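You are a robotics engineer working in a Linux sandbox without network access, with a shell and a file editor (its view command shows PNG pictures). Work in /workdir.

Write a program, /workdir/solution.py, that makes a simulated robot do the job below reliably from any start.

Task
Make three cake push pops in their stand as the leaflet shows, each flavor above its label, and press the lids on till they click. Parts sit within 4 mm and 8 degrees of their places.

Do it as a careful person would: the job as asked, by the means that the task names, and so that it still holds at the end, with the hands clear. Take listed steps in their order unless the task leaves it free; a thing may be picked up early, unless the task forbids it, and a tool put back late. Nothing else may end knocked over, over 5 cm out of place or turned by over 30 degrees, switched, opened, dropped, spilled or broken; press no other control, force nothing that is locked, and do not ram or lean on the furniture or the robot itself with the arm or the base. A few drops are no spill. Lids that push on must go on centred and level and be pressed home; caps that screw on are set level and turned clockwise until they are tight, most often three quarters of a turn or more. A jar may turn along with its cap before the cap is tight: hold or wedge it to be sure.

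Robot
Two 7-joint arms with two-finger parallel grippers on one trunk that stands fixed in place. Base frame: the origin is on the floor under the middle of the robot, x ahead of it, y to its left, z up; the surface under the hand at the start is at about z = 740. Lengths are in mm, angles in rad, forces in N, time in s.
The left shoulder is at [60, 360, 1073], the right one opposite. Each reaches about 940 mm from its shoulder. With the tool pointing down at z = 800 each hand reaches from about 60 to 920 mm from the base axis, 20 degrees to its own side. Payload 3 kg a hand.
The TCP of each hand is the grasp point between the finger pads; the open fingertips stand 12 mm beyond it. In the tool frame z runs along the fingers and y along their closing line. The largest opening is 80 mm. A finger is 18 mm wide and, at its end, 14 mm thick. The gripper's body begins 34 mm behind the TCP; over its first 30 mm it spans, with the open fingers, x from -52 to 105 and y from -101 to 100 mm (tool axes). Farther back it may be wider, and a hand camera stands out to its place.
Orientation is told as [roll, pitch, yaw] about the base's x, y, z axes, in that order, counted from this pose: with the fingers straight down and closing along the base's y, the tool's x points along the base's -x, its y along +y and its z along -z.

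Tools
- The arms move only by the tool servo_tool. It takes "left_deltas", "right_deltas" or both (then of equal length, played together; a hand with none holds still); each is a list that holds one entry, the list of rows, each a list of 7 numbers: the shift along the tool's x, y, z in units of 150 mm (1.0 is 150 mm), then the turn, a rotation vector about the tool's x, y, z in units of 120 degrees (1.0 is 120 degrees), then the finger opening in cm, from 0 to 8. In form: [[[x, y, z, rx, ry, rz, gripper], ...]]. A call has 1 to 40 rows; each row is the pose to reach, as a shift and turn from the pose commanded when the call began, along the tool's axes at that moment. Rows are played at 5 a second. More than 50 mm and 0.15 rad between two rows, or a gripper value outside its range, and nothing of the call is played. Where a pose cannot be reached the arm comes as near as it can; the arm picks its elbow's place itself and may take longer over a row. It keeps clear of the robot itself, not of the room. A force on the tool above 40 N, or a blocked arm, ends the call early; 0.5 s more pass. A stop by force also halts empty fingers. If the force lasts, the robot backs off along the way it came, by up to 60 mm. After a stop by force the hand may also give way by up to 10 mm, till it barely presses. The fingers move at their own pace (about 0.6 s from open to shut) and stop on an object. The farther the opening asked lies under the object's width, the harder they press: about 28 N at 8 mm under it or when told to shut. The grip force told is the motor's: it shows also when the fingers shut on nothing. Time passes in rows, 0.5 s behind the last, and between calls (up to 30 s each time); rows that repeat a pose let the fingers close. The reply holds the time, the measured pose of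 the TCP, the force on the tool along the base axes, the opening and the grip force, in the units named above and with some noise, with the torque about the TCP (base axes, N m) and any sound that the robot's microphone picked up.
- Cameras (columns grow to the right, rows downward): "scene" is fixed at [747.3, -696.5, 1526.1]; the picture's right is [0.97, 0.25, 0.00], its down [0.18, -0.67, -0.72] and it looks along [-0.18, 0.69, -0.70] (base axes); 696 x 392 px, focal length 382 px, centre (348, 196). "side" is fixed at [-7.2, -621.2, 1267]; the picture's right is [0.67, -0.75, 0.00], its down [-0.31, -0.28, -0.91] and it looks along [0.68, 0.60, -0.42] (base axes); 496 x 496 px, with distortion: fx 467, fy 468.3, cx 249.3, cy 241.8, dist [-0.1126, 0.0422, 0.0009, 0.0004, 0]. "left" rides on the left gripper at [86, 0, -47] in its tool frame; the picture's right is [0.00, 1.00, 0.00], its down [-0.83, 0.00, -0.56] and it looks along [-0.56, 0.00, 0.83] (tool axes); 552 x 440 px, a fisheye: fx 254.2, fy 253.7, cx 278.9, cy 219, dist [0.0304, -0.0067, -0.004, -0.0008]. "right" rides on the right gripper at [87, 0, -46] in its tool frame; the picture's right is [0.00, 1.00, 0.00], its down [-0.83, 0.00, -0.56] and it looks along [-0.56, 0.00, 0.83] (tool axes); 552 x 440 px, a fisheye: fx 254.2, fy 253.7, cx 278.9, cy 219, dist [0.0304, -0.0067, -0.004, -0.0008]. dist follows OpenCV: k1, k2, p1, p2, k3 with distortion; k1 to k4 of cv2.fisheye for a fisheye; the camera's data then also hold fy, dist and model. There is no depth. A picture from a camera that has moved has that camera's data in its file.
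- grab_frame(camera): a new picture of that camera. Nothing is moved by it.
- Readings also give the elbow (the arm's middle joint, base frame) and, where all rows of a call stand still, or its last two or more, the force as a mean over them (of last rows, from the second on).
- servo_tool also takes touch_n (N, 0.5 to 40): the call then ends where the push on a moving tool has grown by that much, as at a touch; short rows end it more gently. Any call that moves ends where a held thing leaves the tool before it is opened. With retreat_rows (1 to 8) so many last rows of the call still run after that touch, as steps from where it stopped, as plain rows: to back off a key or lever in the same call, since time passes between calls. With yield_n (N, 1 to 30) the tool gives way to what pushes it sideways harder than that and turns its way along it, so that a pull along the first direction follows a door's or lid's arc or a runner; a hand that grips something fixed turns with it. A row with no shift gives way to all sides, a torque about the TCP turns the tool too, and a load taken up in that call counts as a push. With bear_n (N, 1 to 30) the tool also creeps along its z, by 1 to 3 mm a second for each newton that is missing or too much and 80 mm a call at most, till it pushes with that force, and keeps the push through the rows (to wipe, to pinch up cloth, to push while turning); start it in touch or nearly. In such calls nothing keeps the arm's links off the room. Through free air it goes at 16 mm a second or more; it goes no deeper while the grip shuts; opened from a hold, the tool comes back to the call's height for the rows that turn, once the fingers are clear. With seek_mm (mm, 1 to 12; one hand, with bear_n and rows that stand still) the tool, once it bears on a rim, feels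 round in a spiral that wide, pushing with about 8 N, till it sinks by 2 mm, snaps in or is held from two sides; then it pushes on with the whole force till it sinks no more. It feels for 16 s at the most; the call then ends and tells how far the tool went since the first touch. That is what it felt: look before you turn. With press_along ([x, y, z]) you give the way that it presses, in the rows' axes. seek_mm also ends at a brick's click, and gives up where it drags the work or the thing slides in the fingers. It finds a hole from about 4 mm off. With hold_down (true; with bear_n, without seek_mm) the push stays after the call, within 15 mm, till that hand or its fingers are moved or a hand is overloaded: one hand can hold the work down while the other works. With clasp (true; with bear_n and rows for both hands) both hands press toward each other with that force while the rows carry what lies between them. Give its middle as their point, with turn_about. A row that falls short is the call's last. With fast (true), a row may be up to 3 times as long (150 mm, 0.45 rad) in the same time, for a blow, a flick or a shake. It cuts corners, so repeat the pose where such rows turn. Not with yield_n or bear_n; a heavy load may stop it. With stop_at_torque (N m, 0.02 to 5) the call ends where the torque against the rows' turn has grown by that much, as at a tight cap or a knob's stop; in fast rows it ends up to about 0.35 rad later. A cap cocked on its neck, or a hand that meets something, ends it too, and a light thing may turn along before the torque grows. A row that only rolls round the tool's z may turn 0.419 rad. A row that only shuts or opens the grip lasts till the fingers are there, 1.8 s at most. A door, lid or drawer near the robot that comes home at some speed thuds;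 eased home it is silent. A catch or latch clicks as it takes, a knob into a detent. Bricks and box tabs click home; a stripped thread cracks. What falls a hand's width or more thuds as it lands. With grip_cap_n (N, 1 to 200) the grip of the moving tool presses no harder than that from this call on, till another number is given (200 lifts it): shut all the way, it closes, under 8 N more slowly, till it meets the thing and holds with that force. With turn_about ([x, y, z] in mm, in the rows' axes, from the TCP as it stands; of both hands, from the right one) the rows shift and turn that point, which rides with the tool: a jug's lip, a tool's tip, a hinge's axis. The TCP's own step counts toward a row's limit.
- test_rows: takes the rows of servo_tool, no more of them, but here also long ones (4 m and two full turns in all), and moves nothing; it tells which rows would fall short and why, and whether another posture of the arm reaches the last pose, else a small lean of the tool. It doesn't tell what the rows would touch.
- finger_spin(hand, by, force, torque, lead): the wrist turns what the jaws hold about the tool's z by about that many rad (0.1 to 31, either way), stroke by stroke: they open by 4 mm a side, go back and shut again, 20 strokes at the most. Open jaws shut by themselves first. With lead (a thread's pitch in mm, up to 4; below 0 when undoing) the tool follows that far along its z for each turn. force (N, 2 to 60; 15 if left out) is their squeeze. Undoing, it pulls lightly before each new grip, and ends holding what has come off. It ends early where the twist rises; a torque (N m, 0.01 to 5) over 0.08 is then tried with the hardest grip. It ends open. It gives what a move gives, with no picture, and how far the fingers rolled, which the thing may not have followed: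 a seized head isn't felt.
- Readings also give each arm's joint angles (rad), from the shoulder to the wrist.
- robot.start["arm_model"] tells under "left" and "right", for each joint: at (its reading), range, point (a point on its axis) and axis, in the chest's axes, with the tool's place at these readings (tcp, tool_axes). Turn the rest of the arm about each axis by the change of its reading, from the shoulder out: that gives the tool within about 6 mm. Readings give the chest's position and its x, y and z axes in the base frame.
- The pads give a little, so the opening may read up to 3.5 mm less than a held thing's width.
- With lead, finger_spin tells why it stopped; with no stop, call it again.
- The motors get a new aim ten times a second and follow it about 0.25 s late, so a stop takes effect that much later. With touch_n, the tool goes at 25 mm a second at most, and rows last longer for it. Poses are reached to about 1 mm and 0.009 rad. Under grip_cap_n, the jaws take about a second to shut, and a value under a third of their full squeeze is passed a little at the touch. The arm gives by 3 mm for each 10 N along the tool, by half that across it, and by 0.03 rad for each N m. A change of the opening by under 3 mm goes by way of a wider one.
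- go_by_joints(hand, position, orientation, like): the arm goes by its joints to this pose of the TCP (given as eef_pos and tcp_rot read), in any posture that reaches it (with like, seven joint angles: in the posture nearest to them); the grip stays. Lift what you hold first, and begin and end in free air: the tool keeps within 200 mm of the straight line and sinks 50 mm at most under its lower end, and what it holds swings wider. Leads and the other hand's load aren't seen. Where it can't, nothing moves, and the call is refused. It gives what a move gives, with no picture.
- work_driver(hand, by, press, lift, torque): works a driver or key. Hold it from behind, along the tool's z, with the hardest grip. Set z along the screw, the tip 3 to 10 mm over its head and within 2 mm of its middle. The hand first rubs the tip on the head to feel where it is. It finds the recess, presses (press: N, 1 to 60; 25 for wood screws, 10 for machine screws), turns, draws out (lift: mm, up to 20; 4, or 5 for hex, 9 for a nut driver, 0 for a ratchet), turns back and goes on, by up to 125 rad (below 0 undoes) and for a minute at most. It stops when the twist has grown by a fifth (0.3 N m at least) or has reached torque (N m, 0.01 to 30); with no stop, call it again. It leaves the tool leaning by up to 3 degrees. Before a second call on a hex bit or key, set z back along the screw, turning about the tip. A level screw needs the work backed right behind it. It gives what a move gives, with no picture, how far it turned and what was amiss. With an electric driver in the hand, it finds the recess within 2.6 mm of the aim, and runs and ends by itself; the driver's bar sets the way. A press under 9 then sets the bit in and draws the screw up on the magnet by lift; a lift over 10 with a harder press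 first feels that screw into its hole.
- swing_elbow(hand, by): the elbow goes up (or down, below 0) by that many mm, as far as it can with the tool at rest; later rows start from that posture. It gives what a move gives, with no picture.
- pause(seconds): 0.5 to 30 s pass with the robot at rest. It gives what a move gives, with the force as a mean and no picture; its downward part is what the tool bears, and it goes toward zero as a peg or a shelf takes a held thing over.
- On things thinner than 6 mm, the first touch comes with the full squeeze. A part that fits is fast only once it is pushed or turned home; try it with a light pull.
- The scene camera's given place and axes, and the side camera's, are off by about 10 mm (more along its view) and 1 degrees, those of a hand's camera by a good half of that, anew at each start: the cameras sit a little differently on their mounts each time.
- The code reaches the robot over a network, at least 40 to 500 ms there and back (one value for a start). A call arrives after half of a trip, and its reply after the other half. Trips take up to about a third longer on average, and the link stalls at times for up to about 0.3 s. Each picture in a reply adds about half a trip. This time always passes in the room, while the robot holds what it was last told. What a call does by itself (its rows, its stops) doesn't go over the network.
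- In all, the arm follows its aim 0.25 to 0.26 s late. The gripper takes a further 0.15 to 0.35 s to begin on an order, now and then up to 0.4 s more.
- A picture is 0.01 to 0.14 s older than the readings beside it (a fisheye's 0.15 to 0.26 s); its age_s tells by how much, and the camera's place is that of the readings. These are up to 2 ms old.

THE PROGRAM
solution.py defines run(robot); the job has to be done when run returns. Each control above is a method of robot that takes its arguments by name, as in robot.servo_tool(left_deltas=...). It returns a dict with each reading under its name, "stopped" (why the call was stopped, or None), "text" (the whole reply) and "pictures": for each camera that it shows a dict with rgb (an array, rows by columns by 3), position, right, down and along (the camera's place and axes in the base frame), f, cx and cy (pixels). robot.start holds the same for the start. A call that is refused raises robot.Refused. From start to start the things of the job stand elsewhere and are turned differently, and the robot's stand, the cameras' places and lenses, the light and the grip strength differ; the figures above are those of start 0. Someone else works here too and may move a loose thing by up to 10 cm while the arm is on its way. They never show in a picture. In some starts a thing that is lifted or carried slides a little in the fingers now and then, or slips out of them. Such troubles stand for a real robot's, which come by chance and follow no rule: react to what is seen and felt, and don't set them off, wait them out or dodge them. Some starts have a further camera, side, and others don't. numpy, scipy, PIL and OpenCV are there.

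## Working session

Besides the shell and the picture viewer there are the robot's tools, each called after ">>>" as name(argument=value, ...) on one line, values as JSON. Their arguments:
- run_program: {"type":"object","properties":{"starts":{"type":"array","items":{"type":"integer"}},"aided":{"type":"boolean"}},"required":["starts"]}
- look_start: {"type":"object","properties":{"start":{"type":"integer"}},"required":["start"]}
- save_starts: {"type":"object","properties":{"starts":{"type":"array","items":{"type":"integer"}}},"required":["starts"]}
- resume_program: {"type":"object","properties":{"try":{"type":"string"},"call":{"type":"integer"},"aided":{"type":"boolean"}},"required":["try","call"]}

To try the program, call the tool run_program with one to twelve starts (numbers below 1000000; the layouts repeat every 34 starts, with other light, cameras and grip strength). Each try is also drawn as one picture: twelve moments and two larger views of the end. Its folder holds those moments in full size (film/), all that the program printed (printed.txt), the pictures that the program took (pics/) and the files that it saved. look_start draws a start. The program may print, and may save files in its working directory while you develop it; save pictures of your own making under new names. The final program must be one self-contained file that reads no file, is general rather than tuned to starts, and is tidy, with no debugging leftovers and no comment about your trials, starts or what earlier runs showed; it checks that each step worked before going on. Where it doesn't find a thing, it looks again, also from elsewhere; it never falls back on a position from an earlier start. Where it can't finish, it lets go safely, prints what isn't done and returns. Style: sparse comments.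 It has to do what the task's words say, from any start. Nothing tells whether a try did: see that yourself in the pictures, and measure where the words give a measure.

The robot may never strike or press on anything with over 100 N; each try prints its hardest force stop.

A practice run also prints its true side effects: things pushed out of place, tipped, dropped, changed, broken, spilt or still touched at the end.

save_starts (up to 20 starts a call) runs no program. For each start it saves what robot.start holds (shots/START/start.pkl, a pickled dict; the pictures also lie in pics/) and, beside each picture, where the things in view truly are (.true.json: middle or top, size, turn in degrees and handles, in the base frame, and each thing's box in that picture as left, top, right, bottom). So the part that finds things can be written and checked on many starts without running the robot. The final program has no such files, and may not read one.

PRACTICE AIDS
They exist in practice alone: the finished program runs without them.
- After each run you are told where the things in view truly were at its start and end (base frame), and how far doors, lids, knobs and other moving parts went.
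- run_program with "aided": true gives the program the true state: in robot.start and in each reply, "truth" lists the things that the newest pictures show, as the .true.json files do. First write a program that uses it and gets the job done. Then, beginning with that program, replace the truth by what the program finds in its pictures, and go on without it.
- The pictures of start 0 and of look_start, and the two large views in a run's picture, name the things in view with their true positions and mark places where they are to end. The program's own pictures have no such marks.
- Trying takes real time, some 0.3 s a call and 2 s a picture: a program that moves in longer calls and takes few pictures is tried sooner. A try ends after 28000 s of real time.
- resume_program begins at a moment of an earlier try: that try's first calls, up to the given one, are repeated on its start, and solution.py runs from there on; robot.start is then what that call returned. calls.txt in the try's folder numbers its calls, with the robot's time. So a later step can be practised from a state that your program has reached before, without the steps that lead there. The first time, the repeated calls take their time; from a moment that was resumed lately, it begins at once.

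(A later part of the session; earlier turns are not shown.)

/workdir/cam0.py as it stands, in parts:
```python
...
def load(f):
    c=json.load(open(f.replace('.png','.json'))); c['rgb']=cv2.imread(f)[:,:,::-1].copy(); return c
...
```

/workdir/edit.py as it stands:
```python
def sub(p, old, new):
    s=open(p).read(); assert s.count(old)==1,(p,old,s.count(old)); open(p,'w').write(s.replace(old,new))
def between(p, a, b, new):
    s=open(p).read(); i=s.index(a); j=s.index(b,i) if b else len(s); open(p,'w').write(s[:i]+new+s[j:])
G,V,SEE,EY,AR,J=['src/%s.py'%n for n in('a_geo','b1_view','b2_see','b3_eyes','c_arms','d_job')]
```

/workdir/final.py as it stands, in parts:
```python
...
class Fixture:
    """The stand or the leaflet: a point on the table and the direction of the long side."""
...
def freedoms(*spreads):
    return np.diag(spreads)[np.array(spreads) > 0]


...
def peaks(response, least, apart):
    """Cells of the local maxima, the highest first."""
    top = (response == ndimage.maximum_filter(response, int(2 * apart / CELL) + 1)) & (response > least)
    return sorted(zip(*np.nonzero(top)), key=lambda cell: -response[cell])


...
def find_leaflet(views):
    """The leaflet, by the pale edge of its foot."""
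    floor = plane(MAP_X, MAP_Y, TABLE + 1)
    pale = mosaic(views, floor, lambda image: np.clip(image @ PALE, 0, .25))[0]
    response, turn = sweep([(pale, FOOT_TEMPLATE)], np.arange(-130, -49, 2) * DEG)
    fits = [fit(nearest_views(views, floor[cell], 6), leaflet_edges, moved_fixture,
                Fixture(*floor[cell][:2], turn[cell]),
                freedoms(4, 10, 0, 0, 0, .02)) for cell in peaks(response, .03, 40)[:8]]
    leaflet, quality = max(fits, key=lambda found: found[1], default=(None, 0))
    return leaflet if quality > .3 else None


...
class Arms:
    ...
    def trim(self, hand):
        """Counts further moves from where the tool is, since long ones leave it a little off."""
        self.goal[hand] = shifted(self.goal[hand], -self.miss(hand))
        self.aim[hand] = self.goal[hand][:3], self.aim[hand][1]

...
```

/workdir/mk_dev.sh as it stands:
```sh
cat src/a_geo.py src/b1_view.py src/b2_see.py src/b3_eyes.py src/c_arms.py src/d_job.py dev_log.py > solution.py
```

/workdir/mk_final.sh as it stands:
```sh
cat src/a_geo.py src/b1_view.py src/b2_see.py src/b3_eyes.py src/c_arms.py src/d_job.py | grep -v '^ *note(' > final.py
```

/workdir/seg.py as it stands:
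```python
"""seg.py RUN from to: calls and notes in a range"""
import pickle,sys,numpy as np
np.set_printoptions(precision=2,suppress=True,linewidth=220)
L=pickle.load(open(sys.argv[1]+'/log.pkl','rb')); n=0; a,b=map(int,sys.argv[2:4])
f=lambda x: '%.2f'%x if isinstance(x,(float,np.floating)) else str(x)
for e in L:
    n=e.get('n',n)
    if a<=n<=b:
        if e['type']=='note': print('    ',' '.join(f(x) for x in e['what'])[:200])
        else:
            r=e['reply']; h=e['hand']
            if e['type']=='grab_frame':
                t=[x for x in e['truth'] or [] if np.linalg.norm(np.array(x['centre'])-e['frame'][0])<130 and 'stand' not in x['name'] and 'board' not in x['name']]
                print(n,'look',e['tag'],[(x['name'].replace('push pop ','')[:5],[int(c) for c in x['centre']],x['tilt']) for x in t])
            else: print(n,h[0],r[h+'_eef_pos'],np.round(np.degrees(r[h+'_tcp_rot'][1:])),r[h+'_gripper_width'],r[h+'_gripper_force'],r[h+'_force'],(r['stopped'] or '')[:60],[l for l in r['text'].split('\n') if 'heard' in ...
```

```bash
cd /workdir && python - <<'E'
exec(open('edit.py').read())
sub(AR,'"""Counts further moves from where the tool is, since long ones leave it a little off."""','"""Counts further moves from the tool\'s measured position."""')
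sub(EY,'''                Fixture(*floor[cell][:2], turn[cell]),
                freedoms(4, 10, 0, 0, 0, .02)) for cell in peaks(response, .03, 40)[:8]]
''','''                Fixture(*floor[cell][:2], turn[cell]), freedoms(4, 10, 0, 0, 0, .02))
            for cell in peaks(response, .03, 40)[:8]]
''')
E
sh mk_final.sh && cp final.py solution.py && python -c "import solution; print('imports')" && grep -n -E 'note\(|open\(|pickle|truth|print\(' solution.py; grep -n '#' solution.py | grep -v -- '-----' | cut -c1-140; md5sum solution.py
```

```text
imports
1438:            print('Slipped out of the fingers:', kind)
1794:                    print('Not seated, trying again:', kind)
1846:            print('Stopped:', trouble)
1849:            print('Not done: push pop %d lacks its %s' % (number, ', '.join(LAYERS[len(filled):])))
25:# Each part as cylinders (radius, from, to) along its axis, and the height of its middle when seated.
31:# Tilt in degrees when lying.
33:# Grasp point along the axis, finger opening for the approach, squeeze.
277:# Per kind: height of the middle when it is let go, steepest lean of the hand then.
480:    # The fingers and the palm hide what lies below the picture's middle.
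686:        # Points near the table's or a board's height are drawn to it.
712:# TINT is the mix of the channels in which wood and marble look alike; green counts up.
729:# Bodies: profile (radius, height), cues on the outline. Circles: radius, height, outward side, cue, near half only.
743:# Circles that show through a lid's open side: radius, height, cue.
746:# A cup is a tube whose stick is hidden in the stand.
925:# Fits better than LIKELY show that a part is there, those better than SURE that it rests in the usual way.
929:# Tilt in degrees on the edge of a board.
1083:        # An overturned lid has the outline of a leaning one; only its inside gives it away.
1222:            # The cup's bottom and the plunger on it are easily mistaken for one another.
1430:    # Getting about
1547:    # Taking up and laying down
1643:    # Seating
3afef843f22e721ab362e626f1604414  solution.py
```

>>> run_program(starts=[4084,4085,4091,4092,4097,4098,4104,4105,4110,4111,4112,4113])

```text
start 4084: the program ran to its end; ended at 870 s after 322 calls; force stops 0; side effects: none; picture: runs/029_start4084/film.png
truly, at the start (base frame, mm): push pop stand middle [549.0, 236.0, 775.0], turned -166.0 degrees; push pop tube middle [740.0, 405.0, 773.0], turned -75.0 degrees; push pop tube middle [719.0, 484.0, 773.0], turned -75.0 degrees; push pop tube middle [696.0, 567.0, 773.0], turned -75.0 degrees; cocoa sponge round middle [772.0, -16.0, 758.0], turned -98.0 degrees; berry sponge round middle [543.0, 48.0, 759.0], turned -60.0 degrees; lemon sponge round middle [519.0, -178.0, 760.0], turned -56.0 degrees; moss sponge round middle [809.0, -171.0, 761.0], turned -102.0 degrees; moss sponge round middle [908.0, -153.0, 761.0], turned -123.0 degrees;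 moss sponge round middle [605.0, 121.0, 761.0], turned 105.0 degrees; push pop lid middle [751.0, 229.0, 752.0], turned -107.0 degrees; push pop lid middle [623.0, -95.0, 760.0], turned 73.0 degrees; push pop lid middle [624.0, -239.0, 752.0], turned -56.0 degrees; marble sponge board middle [633.0, -88.0, 744.0], turned -97.0 degrees; marble tube board middle [724.0, 488.0, 748.0], turned -75.0 degrees
truly, at the end (base frame, mm): push pop stand middle [549.0, 236.0, 775.0], turned -166.0 degrees; push pop tube middle [549.0, 236.0, 814.0], turned -146.0 degrees; push pop tube middle [466.0, 215.0, 814.0], turned -145.0 degrees; push pop tube middle [631.0, 256.0, 814.0], turned -179.0 degrees; cocoa sponge round middle [631.0, 258.0, 826.0], turned -24.0 degrees; berry sponge round middle [549.0, 234.0, 826.0], turned -60.0 degrees; lemon sponge round middle [467.0, 216.0, 826.0], turned -58.0 degrees; moss sponge round middle [550.0, 235.0, 860.0], turned -104.0 degrees; moss sponge round middle [465.0, 215.0, 860.0], turned 32.0 degrees; moss sponge round middle [631.0, 257.0, 860.0], turned 102.0 degrees; push pop lid middle [631.0, 256.0, 882.0], turned -109.0 degrees; push pop lid middle [549.0, 236.0, 882.0], turned 72.0 degrees; push pop lid middle [466.0, 215.0, 882.0], turned -110.0 degrees

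start 4085: the program ran to its end; ended at 763 s after 239 calls; force stops 0; side effects: none; picture: runs/029_start4085/film.png
truly, at the start (base frame, mm): push pop stand middle [566.0, 58.0, 775.0], turned -88.0 degrees; push pop tube middle [723.0, 117.0, 773.0], turned -92.0 degrees; push pop tube middle [727.0, 198.0, 773.0], turned -92.0 degrees; push pop tube middle [730.0, 285.0, 773.0], turned -92.0 degrees; cocoa sponge round middle [716.0, -414.0, 757.0], turned 15.0 degrees; berry sponge round middle [536.0, -222.0, 752.0], turned -53.0 degrees; lemon sponge round middle [675.0, -217.0, 760.0], turned -47.0 degrees; moss sponge round middle [668.0, -110.0, 761.0], turned 159.0 degrees; moss sponge round middle [668.0, 0.0, 761.0], turned -163.0 degrees; moss sponge round middle [923.0, -288.0, 761.0], turned 156.0 degrees; push pop lid middle [818.0, -46.0, 752.0], turned -2.0 degrees; push pop lid middle [666.0, -308.0, 760.0], turned 90.0 degrees; push pop lid middle [425.0, -245.0, 752.0], turned 116.0 degrees; marble tube board middle [733.0, 200.0, 748.0], turned -92.0 degrees; marble sponge board middle [718.0, -280.0, 744.0], turned -90.0 degrees
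truly, at the end (base frame, mm): push pop stand middle [566.0, 58.0, 775.0], turned -88.0 degrees; push pop tube middle [566.0, 57.0, 814.0], turned -173.0 degrees; push pop tube middle [563.0, 142.0, 814.0], turned -166.0 degrees; push pop tube middle [568.0, -28.0, 814.0], turned -12.0 degrees; cocoa sponge round middle [562.0, 143.0, 826.0], turned 13.0 degrees; berry sponge round middle [566.0, 58.0, 826.0], turned 1.0 degrees; lemon sponge round middle [567.0, -27.0, 826.0], turned -44.0 degrees; moss sponge round middle [566.0, 57.0, 860.0], turned 161.0 degrees; moss sponge round middle [569.0, -28.0, 860.0], turned -161.0 degrees; moss sponge round middle [923.0, -288.0, 761.0], turned 156.0 degrees; push pop lid middle [818.0, -46.0, 752.0], turned -2.0 degrees; push pop lid middle [666.0, -308.0, 760.0], turned 90.0 degrees; push pop lid middle [425.0, -245.0, 752.0], turned 116.0 degrees
Stopped: the way was blocked
Not done: push pop 1 lacks its moss round, lid
Not done: push pop 2 lacks its lid
Not done: push pop 3 lacks its lid

start 4091: the program ran to its end; ended at 783 s after 264 calls; force stops 0; side effects: none; picture: runs/029_start4091/film.png
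truly, at the start (base frame, mm): push pop stand middle [574.0, -2.0, 775.0], turned -15.0 degrees; push pop tube middle [690.0, 202.0, 773.0], turned -71.0 degrees; push pop tube middle [663.0, 280.0, 773.0], turned -71.0 degrees; push pop tube middle [636.0, 361.0, 773.0], turned -71.0 degrees; cocoa sponge round middle [495.0, -155.0, 752.0], turned 28.0 degrees; berry sponge round middle [703.0, -158.0, 752.0], turned -88.0 degrees; lemon sponge round middle [437.0, -256.0, 752.0], turned 82.0 degrees; moss sponge round middle [615.0, -164.0, 761.0], turned 19.0 degrees; moss sponge round middle [602.0, -400.0, 769.0], turned 148.0 degrees; moss sponge round middle [659.0, -256.0, 769.0], turned 103.0 degrees; push pop lid middle [587.0, -530.0, 752.0], turned -59.0 degrees; push pop lid middle [750.0, -313.0, 760.0], turned -42.0 degrees; push pop lid middle [865.0, -351.0, 752.0], turned 18.0 degrees; marble sponge board middle [668.0, -330.0, 744.0], turned -90.0 degrees; marble tube board middle [668.0, 284.0, 748.0], turned -71.0 degrees
truly, at the end (base frame, mm): push pop stand middle [574.0, -2.0, 775.0], turned -15.0 degrees; push pop tube middle [492.0, 20.0, 814.0], turned 178.0 degrees; push pop tube middle [574.0, -1.0, 814.0], turned 177.0 degrees; push pop tube middle [655.0, -25.0, 814.0], turned 167.0 degrees; cocoa sponge round middle [492.0, 21.0, 826.0], turned 34.0 degrees; berry sponge round middle [573.0, -2.0, 826.0], turned -90.0 degrees; lemon sponge round middle [655.0, -26.0, 826.0], turned 82.0 degrees; moss sponge round middle [572.0, -1.0, 860.0], turned 19.0 degrees; moss sponge round middle [493.0, 20.0, 860.0], turned 147.0 degrees; moss sponge round middle [653.0, -25.0, 860.0], turned 101.0 degrees; push pop lid middle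 [492.0, 20.0, 882.0], turned -60.0 degrees; push pop lid middle [655.0, -25.0, 882.0], turned -43.0 degrees; push pop lid middle [574.0, -1.0, 882.0], turned -36.0 degrees

start 4092: the program ran to its end; ended at 829 s after 297 calls; force stops 0; side effects: none; picture: runs/029_start4092/film.png
truly, at the start (base frame, mm): push pop stand middle [536.0, -81.0, 775.0], turned -180.0 degrees; push pop tube middle [686.0, 83.0, 773.0], turned -86.0 degrees; push pop tube middle [681.0, 165.0, 773.0], turned -86.0 degrees; push pop tube middle [676.0, 251.0, 773.0], turned -86.0 degrees; cocoa sponge round middle [433.0, -351.0, 752.0], turned 105.0 degrees; berry sponge round middle [727.0, -180.0, 752.0], turned 70.0 degrees; lemon sponge round middle [506.0, -228.0, 752.0], turned 166.0 degrees; moss sponge round middle [642.0, -426.0, 769.0], turned -15.0 degrees; moss sponge round middle [811.0, -416.0, 767.0], turned 148.0 degrees; moss sponge round middle [609.0, -216.0, 761.0], turned -63.0 degrees; push pop lid middle [648.0, -607.0, 752.0], turned 55.0 degrees; push pop lid middle [879.0, -548.0, 752.0], turned 4.0 degrees; push pop lid middle [697.0, -329.0, 760.0], turned -49.0 degrees; marble sponge board middle [684.0, -418.0, 744.0], turned -89.0 degrees; marble tube board middle [687.0, 168.0, 748.0], turned -86.0 degrees
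truly, at the end (base frame, mm): push pop stand middle [536.0, -81.0, 775.0], turned -180.0 degrees; push pop tube middle [536.0, -80.0, 814.0], turned 6.0 degrees; push pop tube middle [452.0, -80.0, 814.0], turned 5.0 degrees; push pop tube middle [621.0, -81.0, 814.0], turned 177.0 degrees; cocoa sponge round middle [621.0, -82.0, 826.0], turned 105.0 degrees; berry sponge round middle [537.0, -80.0, 826.0], turned 70.0 degrees; lemon sponge round middle [451.0, -80.0, 826.0], turned 166.0 degrees; moss sponge round middle [621.0, -82.0, 860.0], turned -15.0 degrees; moss sponge round middle [450.0, -80.0, 860.0], turned 70.0 degrees; moss sponge round middle [536.0, -80.0, 860.0], turned -63.0 degrees; push pop lid middle [621.0, -81.0, 882.0], turned 55.0 degrees; push pop lid middle [452.0, -80.0, 882.0], turned -128.0 degrees; push pop lid middle [536.0, -80.0, 882.0], turned -48.0 degrees

start 4097: the program ran to its end; ended at 744 s after 271 calls; force stops 0; side effects: none; picture: runs/029_start4097/film.png
truly, at the start (base frame, mm): push pop stand middle [587.0, 63.0, 775.0], turned 67.0 degrees; push pop tube middle [645.0, 290.0, 773.0], turned -81.0 degrees; push pop tube middle [632.0, 371.0, 773.0], turned -81.0 degrees; push pop tube middle [617.0, 456.0, 773.0], turned -81.0 degrees; cocoa sponge round middle [582.0, -169.0, 760.0], turned -81.0 degrees; berry sponge round middle [722.0, 122.0, 752.0], turned 90.0 degrees; lemon sponge round middle [659.0, -216.0, 760.0], turned -76.0 degrees; moss sponge round middle [544.0, -399.0, 761.0], turned -17.0 degrees; moss sponge round middle [566.0, -234.0, 769.0], turned -169.0 degrees; moss sponge round middle [713.0, -308.0, 769.0], turned 130.0 degrees; push pop lid middle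 [844.0, -206.0, 752.0], turned -17.0 degrees; push pop lid middle [649.0, -434.0, 752.0], turned -104.0 degrees; push pop lid middle [864.0, -352.0, 752.0], turned -154.0 degrees; marble tube board middle [637.0, 374.0, 748.0], turned -81.0 degrees; marble sponge board middle [668.0, -230.0, 744.0], turned -90.0 degrees; push pop leaflet middle [932.0, 81.0, 873.0], turned -91.0 degrees
truly, at the end (base frame, mm): push pop stand middle [587.0, 63.0, 775.0], turned 67.0 degrees; push pop tube middle [587.0, 62.0, 814.0], turned -166.0 degrees; push pop tube middle [620.0, 140.0, 814.0], turned -160.0 degrees; push pop tube middle [554.0, -16.0, 814.0], turned 161.0 degrees; cocoa sponge round middle [553.0, -16.0, 826.0], turned -82.0 degrees; berry sponge round middle [589.0, 61.0, 826.0], turned 90.0 degrees; lemon sponge round middle [619.0, 140.0, 826.0], turned -98.0 degrees; moss sponge round middle [619.0, 140.0, 860.0], turned -48.0 degrees; moss sponge round middle [587.0, 60.0, 860.0], turned -170.0 degrees; moss sponge round middle [553.0, -16.0, 860.0], turned 129.0 degrees; push pop lid middle [587.0, 62.0, 882.0], turned 72.0 degrees; push pop lid middle [554.0, -16.0, 882.0], turned -82.0 degrees; push pop lid middle [620.0, 140.0, 882.0], turned -132.0 degrees; marble tube board middle [637.0, 374.0, 748.0], turned -81.0 degrees

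start 4098: the program ran to its end; ended at 901 s after 291 calls; force stops 0; side effects: none; picture: runs/029_start4098/film.png
truly, at the start (base frame, mm): push pop stand middle [512.0, 185.0, 775.0], turned -153.0 degrees; push pop tube middle [612.0, 433.0, 773.0], turned -56.0 degrees; push pop tube middle [567.0, 501.0, 773.0], turned -56.0 degrees; push pop tube middle [519.0, 573.0, 773.0], turned -56.0 degrees; cocoa sponge round middle [484.0, 16.0, 752.0], turned 158.0 degrees; berry sponge round middle [699.0, 116.0, 752.0], turned 121.0 degrees; lemon sponge round middle [619.0, 16.0, 760.0], turned -9.0 degrees; moss sponge round middle [772.0, 139.0, 761.0], turned -83.0 degrees; moss sponge round middle [763.0, 334.0, 761.0], turned 50.0 degrees; moss sponge round middle [887.0, -64.0, 761.0], turned -79.0 degrees; push pop lid middle [711.0, -131.0, 760.0], turned -137.0 degrees; push pop lid middle [735.0, -275.0, 752.0], turned -54.0 degrees; push pop lid middle [745.0, 37.0, 760.0], turned -8.0 degrees; marble sponge board middle [668.0, -80.0, 744.0], turned -90.0 degrees; marble tube board middle [570.0, 506.0, 748.0], turned -56.0 degrees
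truly, at the end (base frame, mm): push pop stand middle [512.0, 185.0, 775.0], turned -153.0 degrees; push pop tube middle [437.0, 145.0, 814.0], turned 161.0 degrees; push pop tube middle [513.0, 186.0, 814.0], turned 162.0 degrees; push pop tube middle [589.0, 224.0, 814.0], turned 176.0 degrees; cocoa sponge round middle [589.0, 225.0, 826.0], turned 155.0 degrees; berry sponge round middle [513.0, 188.0, 826.0], turned 122.0 degrees; lemon sponge round middle [436.0, 144.0, 826.0], turned -12.0 degrees; moss sponge round middle [511.0, 186.0, 860.0], turned -99.0 degrees; moss sponge round middle [590.0, 223.0, 860.0], turned 49.0 degrees; moss sponge round middle [437.0, 144.0, 860.0], turned 39.0 degrees; push pop lid middle [513.0, 186.0, 882.0], turned -140.0 degrees; push pop lid middle [437.0, 145.0, 882.0], turned -56.0 degrees; push pop lid middle [589.0, 224.0, 882.0], turned -63.0 degrees; marble tube board middle [570.0, 506.0, 748.0], turned -56.0 degrees

start 4104: the program ran to its end; ended at 706 s after 265 calls; force stops 0; side effects: none; picture: runs/029_start4104/film.png
truly, at the start (base frame, mm): push pop stand middle [661.0, -54.0, 775.0], turned 175.0 degrees; push pop tube middle [627.0, 94.0, 773.0], turned -67.0 degrees; push pop tube middle [596.0, 170.0, 773.0], turned -67.0 degrees; push pop tube middle [562.0, 249.0, 773.0], turned -67.0 degrees; cocoa sponge round middle [777.0, -374.0, 760.0], turned 110.0 degrees; berry sponge round middle [492.0, -458.0, 752.0], turned -80.0 degrees; lemon sponge round middle [538.0, -177.0, 752.0], turned 134.0 degrees; moss sponge round middle [764.0, -488.0, 769.0], turned -128.0 degrees; moss sponge round middle [632.0, -526.0, 761.0], turned 106.0 degrees; moss sponge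 round middle [715.0, -168.0, 761.0], turned -108.0 degrees; push pop lid middle [692.0, -307.0, 760.0], turned 30.0 degrees; push pop lid middle [890.0, -316.0, 752.0], turned 7.0 degrees; push pop lid middle [529.0, -318.0, 752.0], turned 171.0 degrees; marble tube board middle [600.0, 174.0, 748.0], turned -67.0 degrees; marble sponge board middle [718.0, -380.0, 744.0], turned -90.0 degrees
truly, at the end (base frame, mm): push pop stand middle [661.0, -54.0, 775.0], turned 175.0 degrees; push pop tube middle [576.0, -48.0, 814.0], turned -166.0 degrees; push pop tube middle [661.0, -55.0, 814.0], turned -171.0 degrees; push pop tube middle [746.0, -62.0, 814.0], turned -180.0 degrees; cocoa sponge round middle [746.0, -62.0, 826.0], turned 109.0 degrees; berry sponge round middle [660.0, -56.0, 826.0], turned -78.0 degrees; lemon sponge round middle [576.0, -48.0, 826.0], turned 137.0 degrees; moss sponge round middle [745.0, -62.0, 860.0], turned -123.0 degrees; moss sponge round middle [575.0, -47.0, 860.0], turned 108.0 degrees; moss sponge round middle [661.0, -56.0, 860.0], turned -102.0 degrees; push pop lid middle [746.0, -62.0, 882.0], turned 25.0 degrees; push pop lid middle [576.0, -48.0, 882.0], turned 108.0 degrees; push pop lid middle [661.0, -55.0, 882.0], turned 175.0 degrees

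start 4105: the program ran to its end; ended at 842 s after 289 calls; force stops 0; side effects: none; picture: runs/029_start4105/film.png
truly, at the start (base frame, mm): push pop stand middle [701.0, 146.0, 775.0], turned -109.0 degrees; push pop tube middle [577.0, 366.0, 773.0], turned -89.0 degrees; push pop tube middle [576.0, 448.0, 773.0], turned -89.0 degrees; push pop tube middle [575.0, 535.0, 773.0], turned -89.0 degrees; cocoa sponge round middle [563.0, 61.0, 752.0], turned 166.0 degrees; berry sponge round middle [587.0, -213.0, 760.0], turned -177.0 degrees; lemon sponge round middle [823.0, -116.0, 752.0], turned 2.0 degrees; moss sponge round middle [436.0, 107.0, 761.0], turned 109.0 degrees; moss sponge round middle [866.0, -185.0, 761.0], turned -133.0 degrees; moss sponge round middle [743.0, -127.0, 769.0], turned 9.0 degrees; push pop lid middle [617.0, -310.0, 752.0], turned -71.0 degrees; push pop lid middle [537.0, 152.0, 752.0], turned 110.0 degrees; push pop lid middle [521.0, -137.0, 752.0], turned 173.0 degrees; marble sponge board middle [668.0, -130.0, 744.0], turned -90.0 degrees; marble tube board middle [582.0, 451.0, 748.0], turned -89.0 degrees
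truly, at the end (base frame, mm): push pop stand middle [701.0, 146.0, 775.0], turned -109.0 degrees; push pop tube middle [672.0, 66.0, 814.0], turned -173.0 degrees; push pop tube middle [702.0, 146.0, 814.0], turned 128.0 degrees; push pop tube middle [729.0, 226.0, 814.0], turned -171.0 degrees; cocoa sponge round middle [728.0, 226.0, 826.0], turned 168.0 degrees; berry sponge round middle [702.0, 144.0, 826.0], turned 179.0 degrees; lemon sponge round middle [672.0, 64.0, 826.0], turned 5.0 degrees; moss sponge round middle [730.0, 226.0, 860.0], turned 113.0 degrees; moss sponge round middle [701.0, 145.0, 860.0], turned -130.0 degrees; moss sponge round middle [670.0, 66.0, 860.0], turned 12.0 degrees; push pop lid middle [702.0, 146.0, 882.0], turned 135.0 degrees; push pop lid middle [672.0, 66.0, 882.0], turned 127.0 degrees; push pop lid middle [729.0, 226.0, 882.0], turned -170.0 degrees; marble tube board middle [582.0, 451.0, 748.0], turned -89.0 degrees

start 4110: the program ran to its end; ended at 827 s after 280 calls; force stops 0; side effects: none; picture: runs/029_start4110/film.png
truly, at the start (base frame, mm): push pop stand middle [568.0, 112.0, 775.0], turned 0.0 degrees; push pop tube middle [671.0, 281.0, 773.0], turned -81.0 degrees; push pop tube middle [658.0, 362.0, 773.0], turned -81.0 degrees; push pop tube middle [644.0, 447.0, 773.0], turned -81.0 degrees; cocoa sponge round middle [750.0, -275.0, 760.0], turned 73.0 degrees; berry sponge round middle [769.0, -442.0, 752.0], turned -13.0 degrees; lemon sponge round middle [628.0, -129.0, 760.0], turned 112.0 degrees; moss sponge round middle [875.0, -347.0, 761.0], turned 92.0 degrees; moss sponge round middle [421.0, -115.0, 761.0], turned -126.0 degrees; moss sponge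 round middle [735.0, -366.0, 765.0], turned 127.0 degrees; push pop lid middle [487.0, -346.0, 752.0], turned 31.0 degrees; push pop lid middle [557.0, -7.0, 752.0], turned -170.0 degrees; push pop lid middle [914.0, -223.0, 752.0], turned 129.0 degrees; marble sponge board middle [668.0, -230.0, 744.0], turned -90.0 degrees; marble tube board middle [663.0, 365.0, 748.0], turned -81.0 degrees; push pop leaflet middle [906.0, 159.0, 873.0], turned -97.0 degrees
truly, at the end (base frame, mm): push pop stand middle [568.0, 112.0, 775.0], turned 0.0 degrees; push pop tube middle [483.0, 111.0, 814.0], turned -167.0 degrees; push pop tube middle [567.0, 112.0, 814.0], turned -165.0 degrees; push pop tube middle [653.0, 112.0, 814.0], turned -178.0 degrees; cocoa sponge round middle [483.0, 111.0, 826.0], turned 74.0 degrees; berry sponge round middle [566.0, 114.0, 826.0], turned -13.0 degrees; lemon sponge round middle [654.0, 112.0, 826.0], turned 111.0 degrees; moss sponge round middle [482.0, 112.0, 860.0], turned -156.0 degrees; moss sponge round middle [653.0, 111.0, 860.0], turned -126.0 degrees; moss sponge round middle [565.0, 113.0, 860.0], turned 123.0 degrees; push pop lid middle [567.0, 112.0, 882.0], turned 31.0 degrees; push pop lid middle [653.0, 112.0, 882.0], turned -109.0 degrees; push pop lid middle [483.0, 111.0, 882.0], turned -35.0 degrees

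start 4111: the program ran to its end; ended at 742 s after 266 calls; force stops 0; side effects: none; picture: runs/029_start4111/film.png
truly, at the start (base frame, mm): push pop stand middle [493.0, 118.0, 775.0], turned 170.0 degrees; push pop tube middle [591.0, 296.0, 773.0], turned -119.0 degrees; push pop tube middle [630.0, 367.0, 773.0], turned -119.0 degrees; push pop tube middle [672.0, 443.0, 773.0], turned -119.0 degrees; cocoa sponge round middle [477.0, -169.0, 752.0], turned -86.0 degrees; berry sponge round middle [710.0, 120.0, 752.0], turned -168.0 degrees; lemon sponge round middle [750.0, -389.0, 752.0], turned 5.0 degrees; moss sponge round middle [595.0, -45.0, 766.0], turned -174.0 degrees; moss sponge round middle [415.0, -299.0, 761.0], turned 6.0 degrees; moss sponge round middle [706.0, -290.0, 769.0], turned 86.0 degrees; push pop lid middle [757.0, -47.0, 757.0], turned 173.0 degrees; push pop lid middle [450.0, -23.0, 752.0], turned -49.0 degrees; push pop lid middle [627.0, -391.0, 752.0], turned -99.0 degrees; marble sponge board middle [668.0, -180.0, 744.0], turned -90.0 degrees; marble tube board middle [637.0, 366.0, 748.0], turned -119.0 degrees; push pop leaflet middle [912.0, 179.0, 873.0], turned -92.0 degrees
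truly, at the end (base frame, mm): push pop stand middle [493.0, 118.0, 775.0], turned 170.0 degrees; push pop tube middle [576.0, 103.0, 814.0], turned -179.0 degrees; push pop tube middle [494.0, 118.0, 814.0], turned -178.0 degrees; push pop tube middle [409.0, 133.0, 814.0], turned 177.0 degrees; cocoa sponge round middle [575.0, 103.0, 826.0], turned -82.0 degrees; berry sponge round middle [492.0, 118.0, 826.0], turned -179.0 degrees; lemon sponge round middle [409.0, 133.0, 826.0], turned 4.0 degrees; moss sponge round middle [494.0, 119.0, 860.0], turned -171.0 degrees; moss sponge round middle [408.0, 132.0, 860.0], turned 4.0 degrees; moss sponge round middle [574.0, 103.0, 860.0], turned 83.0 degrees; push pop lid middle [409.0, 133.0, 882.0], turned -101.0 degrees; push pop lid middle [576.0, 103.0, 882.0], turned -51.0 degrees; push pop lid middle [494.0, 118.0, 882.0], turned -105.0 degrees; marble tube board middle [637.0, 366.0, 748.0], turned -119.0 degrees

start 4112: the program ran to its end; ended at 946 s after 356 calls; force stops 0; side effects: none; picture: runs/029_start4112/film.png
truly, at the start (base frame, mm): push pop stand middle [698.0, -7.0, 775.0], turned -94.0 degrees; push pop tube middle [722.0, 210.0, 773.0], turned -86.0 degrees; push pop tube middle [715.0, 292.0, 773.0], turned -86.0 degrees; push pop tube middle [709.0, 378.0, 773.0], turned -86.0 degrees; cocoa sponge round middle [794.0, -316.0, 760.0], turned 80.0 degrees; berry sponge round middle [802.0, -108.0, 752.0], turned 134.0 degrees; lemon sponge round middle [499.0, -322.0, 752.0], turned 138.0 degrees; moss sponge round middle [745.0, -450.0, 761.0], turned -74.0 degrees; moss sponge round middle [551.0, 10.0, 761.0], turned 143.0 degrees; moss sponge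 round middle [919.0, -266.0, 761.0], turned 166.0 degrees; push pop lid middle [713.0, -331.0, 760.0], turned 92.0 degrees; push pop lid middle [819.0, 53.0, 752.0], turned -129.0 degrees; push pop lid middle [646.0, -193.0, 760.0], turned 177.0 degrees; marble sponge board middle [704.0, -295.0, 744.0], turned -84.0 degrees; marble tube board middle [721.0, 294.0, 748.0], turned -86.0 degrees
truly, at the end (base frame, mm): push pop stand middle [697.0, -7.0, 775.0], turned -94.0 degrees; push pop tube middle [696.0, -8.0, 814.0], turned -172.0 degrees; push pop tube middle [703.0, 78.0, 814.0], turned -165.0 degrees; push pop tube middle [690.0, -92.0, 814.0], turned -18.0 degrees; cocoa sponge round middle [703.0, 78.0, 826.0], turned -172.0 degrees; berry sponge round middle [695.0, -7.0, 826.0], turned 136.0 degrees; lemon sponge round middle [689.0, -91.0, 826.0], turned 141.0 degrees; moss sponge round middle [690.0, -91.0, 860.0], turned -69.0 degrees; moss sponge round middle [695.0, -8.0, 860.0], turned 146.0 degrees; moss sponge round middle [703.0, 78.0, 860.0], turned 116.0 degrees; push pop lid middle [690.0, -92.0, 882.0], turned 125.0 degrees; push pop lid middle [703.0, 78.0, 882.0], turned -31.0 degrees; push pop lid middle [696.0, -8.0, 882.0], turned -179.0 degrees
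Slipped out of the fingers: lid
Not seated, trying again: lid

start 4113: the program ran to its end; ended at 777 s after 276 calls; force stops 0; side effects: none; picture: runs/029_start4113/film.png
truly, at the start (base frame, mm): push pop stand middle [686.0, 95.0, 775.0], turned 1.0 degrees; push pop tube middle [592.0, 294.0, 773.0], turned -66.0 degrees; push pop tube middle [559.0, 369.0, 773.0], turned -66.0 degrees; push pop tube middle [524.0, 448.0, 773.0], turned -66.0 degrees; cocoa sponge round middle [496.0, 113.0, 752.0], turned 65.0 degrees; berry sponge round middle [552.0, -332.0, 752.0], turned 172.0 degrees; lemon sponge round middle [704.0, -128.0, 760.0], turned 80.0 degrees; moss sponge round middle [423.0, -228.0, 761.0], turned -82.0 degrees; moss sponge round middle [572.0, -174.0, 769.0], turned -86.0 degrees; moss sponge round middle [689.0, 7.0, 765.0], turned 83.0 degrees; push pop lid middle [553.0, -52.0, 760.0], turned -116.0 degrees; push pop lid middle [391.0, -103.0, 752.0], turned -121.0 degrees; push pop lid middle [857.0, -182.0, 752.0], turned -174.0 degrees; marble tube board middle [563.0, 373.0, 748.0], turned -66.0 degrees; marble sponge board middle [668.0, -130.0, 744.0], turned -90.0 degrees
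truly, at the end (base frame, mm): push pop stand middle [686.0, 95.0, 775.0], turned 1.0 degrees; push pop tube middle [601.0, 94.0, 814.0], turned -167.0 degrees; push pop tube middle [687.0, 94.0, 814.0], turned -168.0 degrees; push pop tube middle [772.0, 96.0, 814.0], turned -176.0 degrees; cocoa sponge round middle [601.0, 96.0, 826.0], turned 66.0 degrees; berry sponge round middle [687.0, 94.0, 826.0], turned 112.0 degrees; lemon sponge round middle [773.0, 95.0, 826.0], turned 111.0 degrees; moss sponge round middle [687.0, 93.0, 860.0], turned -82.0 degrees; moss sponge round middle [774.0, 95.0, 860.0], turned -85.0 degrees; moss sponge round middle [599.0, 95.0, 860.0], turned 97.0 degrees; push pop lid middle [772.0, 96.0, 882.0], turned 155.0 degrees; push pop lid middle [687.0, 94.0, 882.0], turned -114.0 degrees; push pop lid middle [601.0, 94.0, 882.0], turned 171.0 degrees; marble tube board middle [563.0, 373.0, 748.0], turned -66.0 degrees
```

```bash
cd /workdir && cp solution.py final_029.py; tail -32 runs/029_start4085/calls.txt | tr '\n' ';'; sh mk_dev.sh
```

```text
208 642.0 s servo_tool;209 642.2 s grab_frame;210 649.6 s servo_tool;211 654.0 s servo_tool;212 656.3 s servo_tool;213 662.6 s servo_tool;214 664.0 s servo_tool;215 664.2 s grab_frame;216 668.1 s servo_tool;217 670.4 s servo_tool;218 673.2 s servo_tool;219 673.4 s grab_frame;220 683.8 s servo_tool;221 684.8 s swing_elbow;222 690.9 s servo_tool;223 696.2 s servo_tool;224 697.4 s servo_tool;225 702.7 s go_by_joints;226 707.8 s servo_tool;227 713.6 s servo_tool;228 718.7 s servo_tool;229 724.8 s servo_tool;230 725.9 s servo_tool;231 733.0 s go_by_joints;232 738.0 s servo_tool;233 743.1 s servo_tool;234 748.2 s servo_tool;235 753.5 s servo_tool;236 754.6 s servo_tool;237 760.1 s go_by_joints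;238 761.5 s servo_tool;239 762.6 s servo_tool;
```

>>> run_program(starts=[4085], aided=true)

```text
start 4085: the program ran to its end; ended at 952 s after 322 calls; force stops 0; side effects: none; picture: runs/030_start4085/film.png
truly, at the start (base frame, mm): push pop stand middle [566.0, 58.0, 775.0], turned -88.0 degrees; push pop tube middle [723.0, 117.0, 773.0], turned -92.0 degrees; push pop tube middle [727.0, 198.0, 773.0], turned -92.0 degrees; push pop tube middle [730.0, 285.0, 773.0], turned -92.0 degrees; cocoa sponge round middle [716.0, -414.0, 757.0], turned 15.0 degrees; berry sponge round middle [536.0, -222.0, 752.0], turned -53.0 degrees; lemon sponge round middle [675.0, -217.0, 760.0], turned -47.0 degrees; moss sponge round middle [668.0, -110.0, 761.0], turned 159.0 degrees; moss sponge round middle [668.0, 0.0, 761.0], turned -163.0 degrees; moss sponge round middle [923.0, -288.0, 761.0], turned 156.0 degrees; push pop lid middle [818.0, -46.0, 752.0], turned -2.0 degrees; push pop lid middle [666.0, -308.0, 760.0], turned 90.0 degrees; push pop lid middle [425.0, -245.0, 752.0], turned 116.0 degrees; marble tube board middle [733.0, 200.0, 748.0], turned -92.0 degrees; marble sponge board middle [718.0, -280.0, 744.0], turned -90.0 degrees
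truly, at the end (base frame, mm): push pop stand middle [566.0, 58.0, 775.0], turned -88.0 degrees; push pop tube middle [563.0, 142.0, 814.0], turned -167.0 degrees; push pop tube middle [566.0, 57.0, 814.0], turned -173.0 degrees; push pop tube middle [568.0, -28.0, 814.0], turned -12.0 degrees; cocoa sponge round middle [562.0, 143.0, 826.0], turned 73.0 degrees; berry sponge round middle [565.0, 56.0, 826.0], turned -58.0 degrees; lemon sponge round middle [568.0, -28.0, 826.0], turned -45.0 degrees; moss sponge round middle [566.0, 57.0, 860.0], turned 161.0 degrees; moss sponge round middle [567.0, -28.0, 860.0], turned -161.0 degrees; moss sponge round middle [563.0, 142.0, 860.0], turned -112.0 degrees; push pop lid middle [566.0, 57.0, 882.0], turned 105.0 degrees; push pop lid middle [568.0, -28.0, 882.0], turned 121.0 degrees; push pop lid middle [563.0, 142.0, 882.0], turned 119.0 degrees
```

```bash
cd /workdir && python ev.py runs/030_* | sed 's/ snap p89[34]\.[0-9]/ ok/g' | cut -c1-600; ls runs/029_start4085/pics | grep json | tail -12 | tr '\n' ' '; python - <<'E'
import glob,json,numpy as np
np.set_printoptions(precision=2,suppress=True,linewidth=200)
for p in sorted(glob.glob('runs/029_start4085/pics/*.json'))[-8:]:
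    j=json.load(open(p)); print(p[-16:],{k:(np.round(v,2).tolist() if k in('position','along') else v) for k,v in j.items() if k in('position','along','time')})
import pickle
L=pickle.load(open('runs/030_start4085/log.pkl','rb')); n=0
for e in L:
    n=e.get('n',n)
    if e['type']=='note' and e['what'][0]=='plan' and e['what'][1]=='moss': print(n,e['what'][1:])
L=pickle.load(open('runs/026_start1059/log.pkl','rb')); n=0
for e in L:
    n=e.get('n',n)
    if e['type']=='note' and e['what'][0]=='plan' and e['what'][1]=='moss': print(n,e['what'][1:])
E
```

```text
030_start4085 |tu> |tu |tu> |tu SLIP#94@[590.6, 318.5, 764.8] |tu> |tu |le |be again(0.33,0.33)#162 tilt93 nt#162 |be |co tilt15 tilt13 |mo elbow(0.2>0.2,0mm)#209 |mo |mo9 |li ok |li ok |li seated([-0 -3  2],q0.54)#315 ok
211_right.json 218_right.json 220_right.json 224_right.json 227_right.json 229_right.json 236_right.json 241_right.json 245_right.json 247_right.json 253_right.json 258_right.json s/227_right.json {'position': [752.1, -35.4, 907.4], 'along': [-0.62, 0.25, -0.75]}
s/229_right.json {'position': [751.0, -35.1, 846.7], 'along': [-0.62, 0.25, -0.75]}
s/236_right.json {'position': [652.6, -59.9, 964.9], 'along': [-0.62, 0.23, -0.75]}
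s/241_right.json {'position': [652.9, -59.4, 994.0], 'along': [-0.62, 0.23, -0.75]}
s/245_right.json {'position': [587.1, -110.7, 928.6], 'along': [0.45, -0.0, -0.89]}
s/247_right.json {'position': [587.8, -109.3, 870.4], 'along': [0.45, -0.0, -0.89]}
s/253_right.json {'position': [486.9, 55.1, 986.4], 'along': [0.45, 0.01, -0.9]}
s/258_right.json {'position': [486.8, 55.5, 1017.3], 'along': [0.45, 0.01, -0.9]}
199 ['moss', 2, np.True_, np.float64(0.09519294368334642), 'right', array([667.86,  -0.09, 765.  ,  -0.13,   3.01])]
218 ['moss', 1, np.True_, np.float64(0.3232443453301833), 'right', array([ 667.03, -110.71,  765.  ,    0.13,    0.  ])]
234 ['moss', 0, np.True_, np.float64(9.978392734016595), 'right', array([ 921.56, -288.26,  765.  ,   -0.52,    0.65])]
192 ['moss', 2, np.True_, np.float64(0.09519294368334642), 'right', array([667.82,  -0.14, 765.  ,  -0.13,   3.01])]
208 ['moss', 1, np.True_, np.float64(0.3231377952837157), 'right', array([ 666.68, -110.8 ,  765.  ,    0.13,    0.  ])]
223 ['moss', 0, np.True_, np.float64(9.867662925414976), 'right', array([ 921.26, -288.54,  765.  ,   -0.52,    0.65])]
244 ['moss', 0, np.True_, np.float64(0.3283553247881789), 'left', array([723.59, -53.41, 765.  ,  -0.13,   5.24])]
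```

View /workdir/runs/029_start4085/film.png

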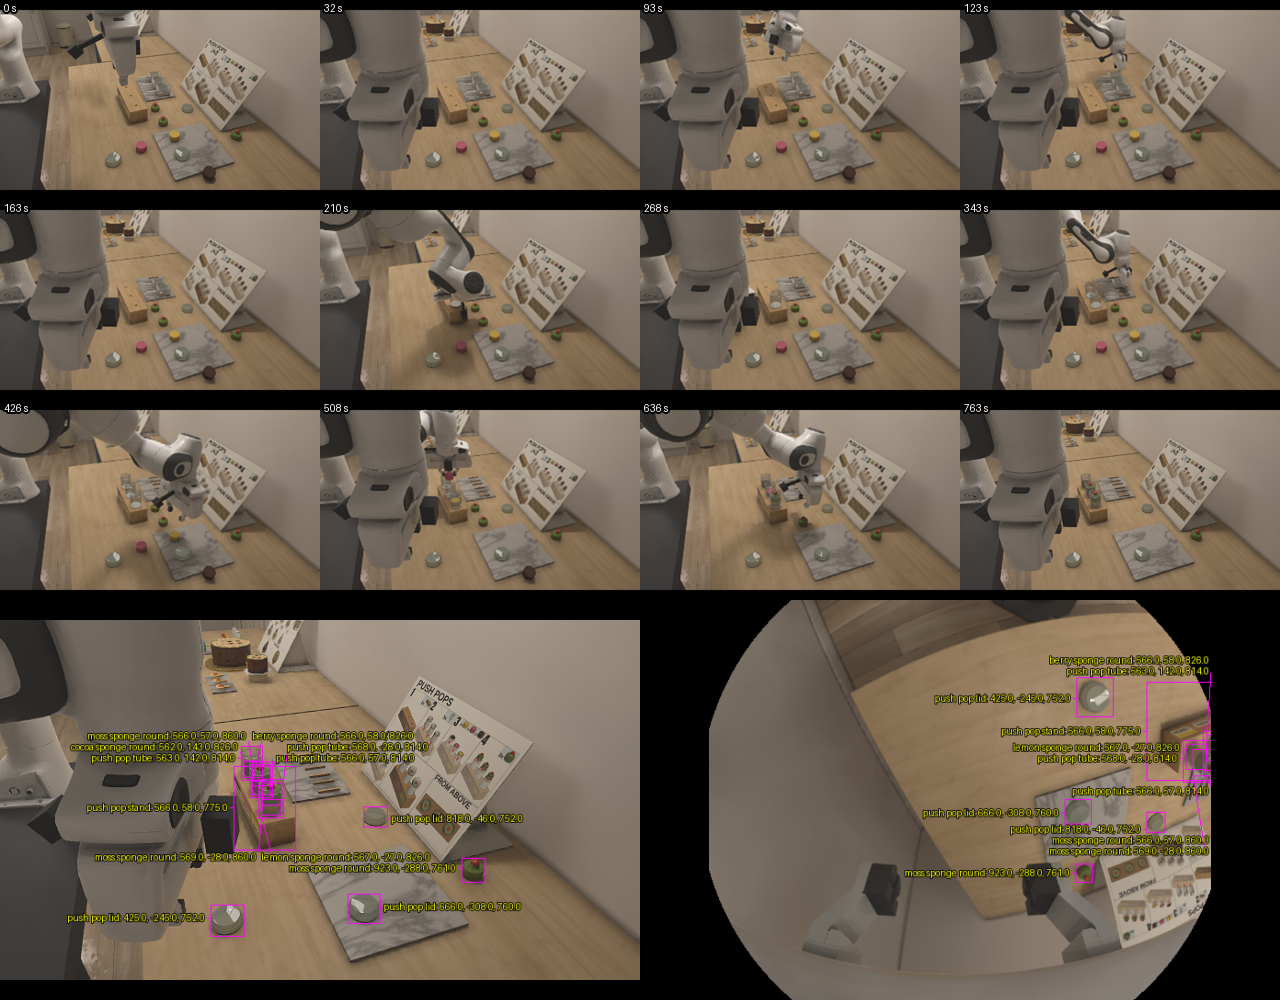

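```bash
cd /workdir && cat > solution.py <<'E'
def run(robot):
    t = robot.start['text']
    print('\n'.join(l[:330] for l in t.split('\n') if not l.startswith(('left', 'chest', 'right_force', 'right_torque', 'right_mean', 'right_grip'))))
    print(robot.start.get('stopped'))
E
python seg.py runs/030_start4085 235 240 | cut -c1-170
```

```text
235 r [922.2, -288.0, 957.7] [-30.  38.] 55.7 0.0 [0.7, -0.5, 0.5]  
236 r [922.0, -288.1, 869.5] [-30.  38.] 55.7 0.0 [-0.7, 0.5, 0.4]  
     drift [-0.44 -0.16  0.5 ]
237 look pick [('moss ', [923, -288, 761], 0)]
     again moss [ 921.56 -288.26  752.5 ] [ 921.92 -287.83  752.5 ] [0. 0. 1.] 0.63 0.59
238 r [922.2, -287.8, 811.1] [-30.  38.] 55.7 0.1 [0.5, 0.6, 0.2]  
239 look pick [('moss ', [923, -288, 761], 0)]
     again moss [ 921.92 -287.83  752.5 ] [ 921.93 -287.82  752.5 ] [0. 0. 1.] 0.58 0.49
240 r [921.7, -287.3, 765.3] [-30.  38.] 55.7 0.1 [-0.3, -0.4, 0.3]  
```

>>> resume_program(try="029_start4085", call=227)

```text
start 4085: the program ran to its end; ended at 716 s after 0 calls; force stops 0; side effects: none; picture: runs/031_start4085/film.png
truly, at the start (base frame, mm): push pop stand middle [566.0, 58.0, 775.0], turned -88.0 degrees; push pop tube middle [723.0, 117.0, 773.0], turned -92.0 degrees; push pop tube middle [727.0, 198.0, 773.0], turned -92.0 degrees; push pop tube middle [730.0, 285.0, 773.0], turned -92.0 degrees; cocoa sponge round middle [716.0, -414.0, 757.0], turned 15.0 degrees; berry sponge round middle [536.0, -222.0, 752.0], turned -53.0 degrees; lemon sponge round middle [675.0, -217.0, 760.0], turned -47.0 degrees; moss sponge round middle [668.0, -110.0, 761.0], turned 159.0 degrees; moss sponge round middle [668.0, 0.0, 761.0], turned -163.0 degrees; moss sponge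 round middle [923.0, -288.0, 761.0], turned 156.0 degrees; push pop lid middle [818.0, -46.0, 752.0], turned -2.0 degrees; push pop lid middle [666.0, -308.0, 760.0], turned 90.0 degrees; push pop lid middle [425.0, -245.0, 752.0], turned 116.0 degrees; marble tube board middle [733.0, 200.0, 748.0], turned -92.0 degrees; marble sponge board middle [718.0, -280.0, 744.0], turned -90.0 degrees
truly, at the end (base frame, mm): push pop stand middle [566.0, 58.0, 775.0], turned -88.0 degrees; push pop tube middle [550.0, 141.0, 834.0], turned -174.0 degrees; push pop tube middle [727.0, 198.0, 773.0], turned -92.0 degrees; push pop tube middle [624.0, -89.0, 764.0], turned 163.0 degrees; cocoa sponge round middle [716.0, -414.0, 757.0], turned 15.0 degrees; berry sponge round middle [566.0, 58.0, 822.0], turned 1.0 degrees; lemon sponge round middle [675.0, -217.0, 760.0], turned -47.0 degrees; moss sponge round middle [668.0, -110.0, 761.0], turned 159.0 degrees; moss sponge round middle [668.0, 0.0, 761.0], turned -163.0 degrees; moss sponge round middle [923.0, -288.0, 761.0], turned 156.0 degrees; push pop lid middle [818.0, -46.0, 752.0], turned -2.0 degrees; push pop lid middle [666.0, -308.0, 760.0], turned 90.0 degrees; push pop lid middle [425.0, -245.0, 752.0], turned 116.0 degrees; marble sponge board middle [718.0, -280.0, 744.0], turned -90.0 degrees; push pop leaflet middle [979.0, -29.0, 873.0], turned -91.0 degrees
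time: 716.0
right_eef_pos: [911.2, -293.9, 871.1]
right_tcp_rot: [-0.002, 0.7, -2.367]
right_joint angles: [-0.621, 1.726, 1.564, 1.021, -1.382, 0.845, -3.643]
right_elbow: [362.3, -473.8, 1024.0]
right hand out of reach, approached as far as the arm can: row 21 (row 21: joint 2, 7 at its end (1 is at the shoulder); short by 6.0 mm and 0.035 rad)
right joints allow a turn about the tool's z of: [5.76, 0.0]
None
```

>>> resume_program(try="029_start4085", call=220)

```text
start 4085: the program ran to its end; ended at 687 s after 0 calls; force stops 0; side effects: none; picture: runs/032_start4085/film.png
truly, at the start (base frame, mm): push pop stand middle [566.0, 58.0, 775.0], turned -88.0 degrees; push pop tube middle [723.0, 117.0, 773.0], turned -92.0 degrees; push pop tube middle [727.0, 198.0, 773.0], turned -92.0 degrees; push pop tube middle [730.0, 285.0, 773.0], turned -92.0 degrees; cocoa sponge round middle [716.0, -414.0, 757.0], turned 15.0 degrees; berry sponge round middle [536.0, -222.0, 752.0], turned -53.0 degrees; lemon sponge round middle [675.0, -217.0, 760.0], turned -47.0 degrees; moss sponge round middle [668.0, -110.0, 761.0], turned 159.0 degrees; moss sponge round middle [668.0, 0.0, 761.0], turned -163.0 degrees; moss sponge round middle [923.0, -288.0, 761.0], turned 156.0 degrees; push pop lid middle [818.0, -46.0, 752.0], turned -2.0 degrees; push pop lid middle [666.0, -308.0, 760.0], turned 90.0 degrees; push pop lid middle [425.0, -245.0, 752.0], turned 116.0 degrees; marble tube board middle [733.0, 200.0, 748.0], turned -92.0 degrees; marble sponge board middle [718.0, -280.0, 744.0], turned -90.0 degrees
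truly, at the end (base frame, mm): push pop stand middle [566.0, 58.0, 775.0], turned -88.0 degrees; push pop tube middle [550.0, 141.0, 834.0], turned -174.0 degrees; push pop tube middle [727.0, 198.0, 773.0], turned -92.0 degrees; push pop tube middle [624.0, -89.0, 764.0], turned 163.0 degrees; cocoa sponge round middle [716.0, -414.0, 757.0], turned 15.0 degrees; berry sponge round middle [566.0, 58.0, 822.0], turned 1.0 degrees; lemon sponge round middle [675.0, -217.0, 760.0], turned -47.0 degrees; moss sponge round middle [668.0, -110.0, 761.0], turned 159.0 degrees; moss sponge round middle [668.0, 0.0, 761.0], turned -163.0 degrees; moss sponge round middle [923.0, -288.0, 761.0], turned 156.0 degrees; push pop lid middle [818.0, -46.0, 752.0], turned -2.0 degrees; push pop lid middle [666.0, -308.0, 760.0], turned 90.0 degrees; push pop lid middle [425.0, -245.0, 752.0], turned 116.0 degrees; push pop leaflet middle [979.0, -29.0, 873.0], turned -91.0 degrees; marble sponge board middle [718.0, -280.0, 744.0], turned -90.0 degrees
time: 687.1
right_eef_pos: [916.4, -288.2, 1010.4]
right_tcp_rot: [0.005, 0.711, -2.316]
right_joint angles: [-0.578, 1.642, 1.819, 0.977, -1.452, 1.096, -3.643]
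right_elbow: [369.3, -467.0, 1070.3]
right joints allow a turn about the tool's z of: [5.76, 0.0]
None
```

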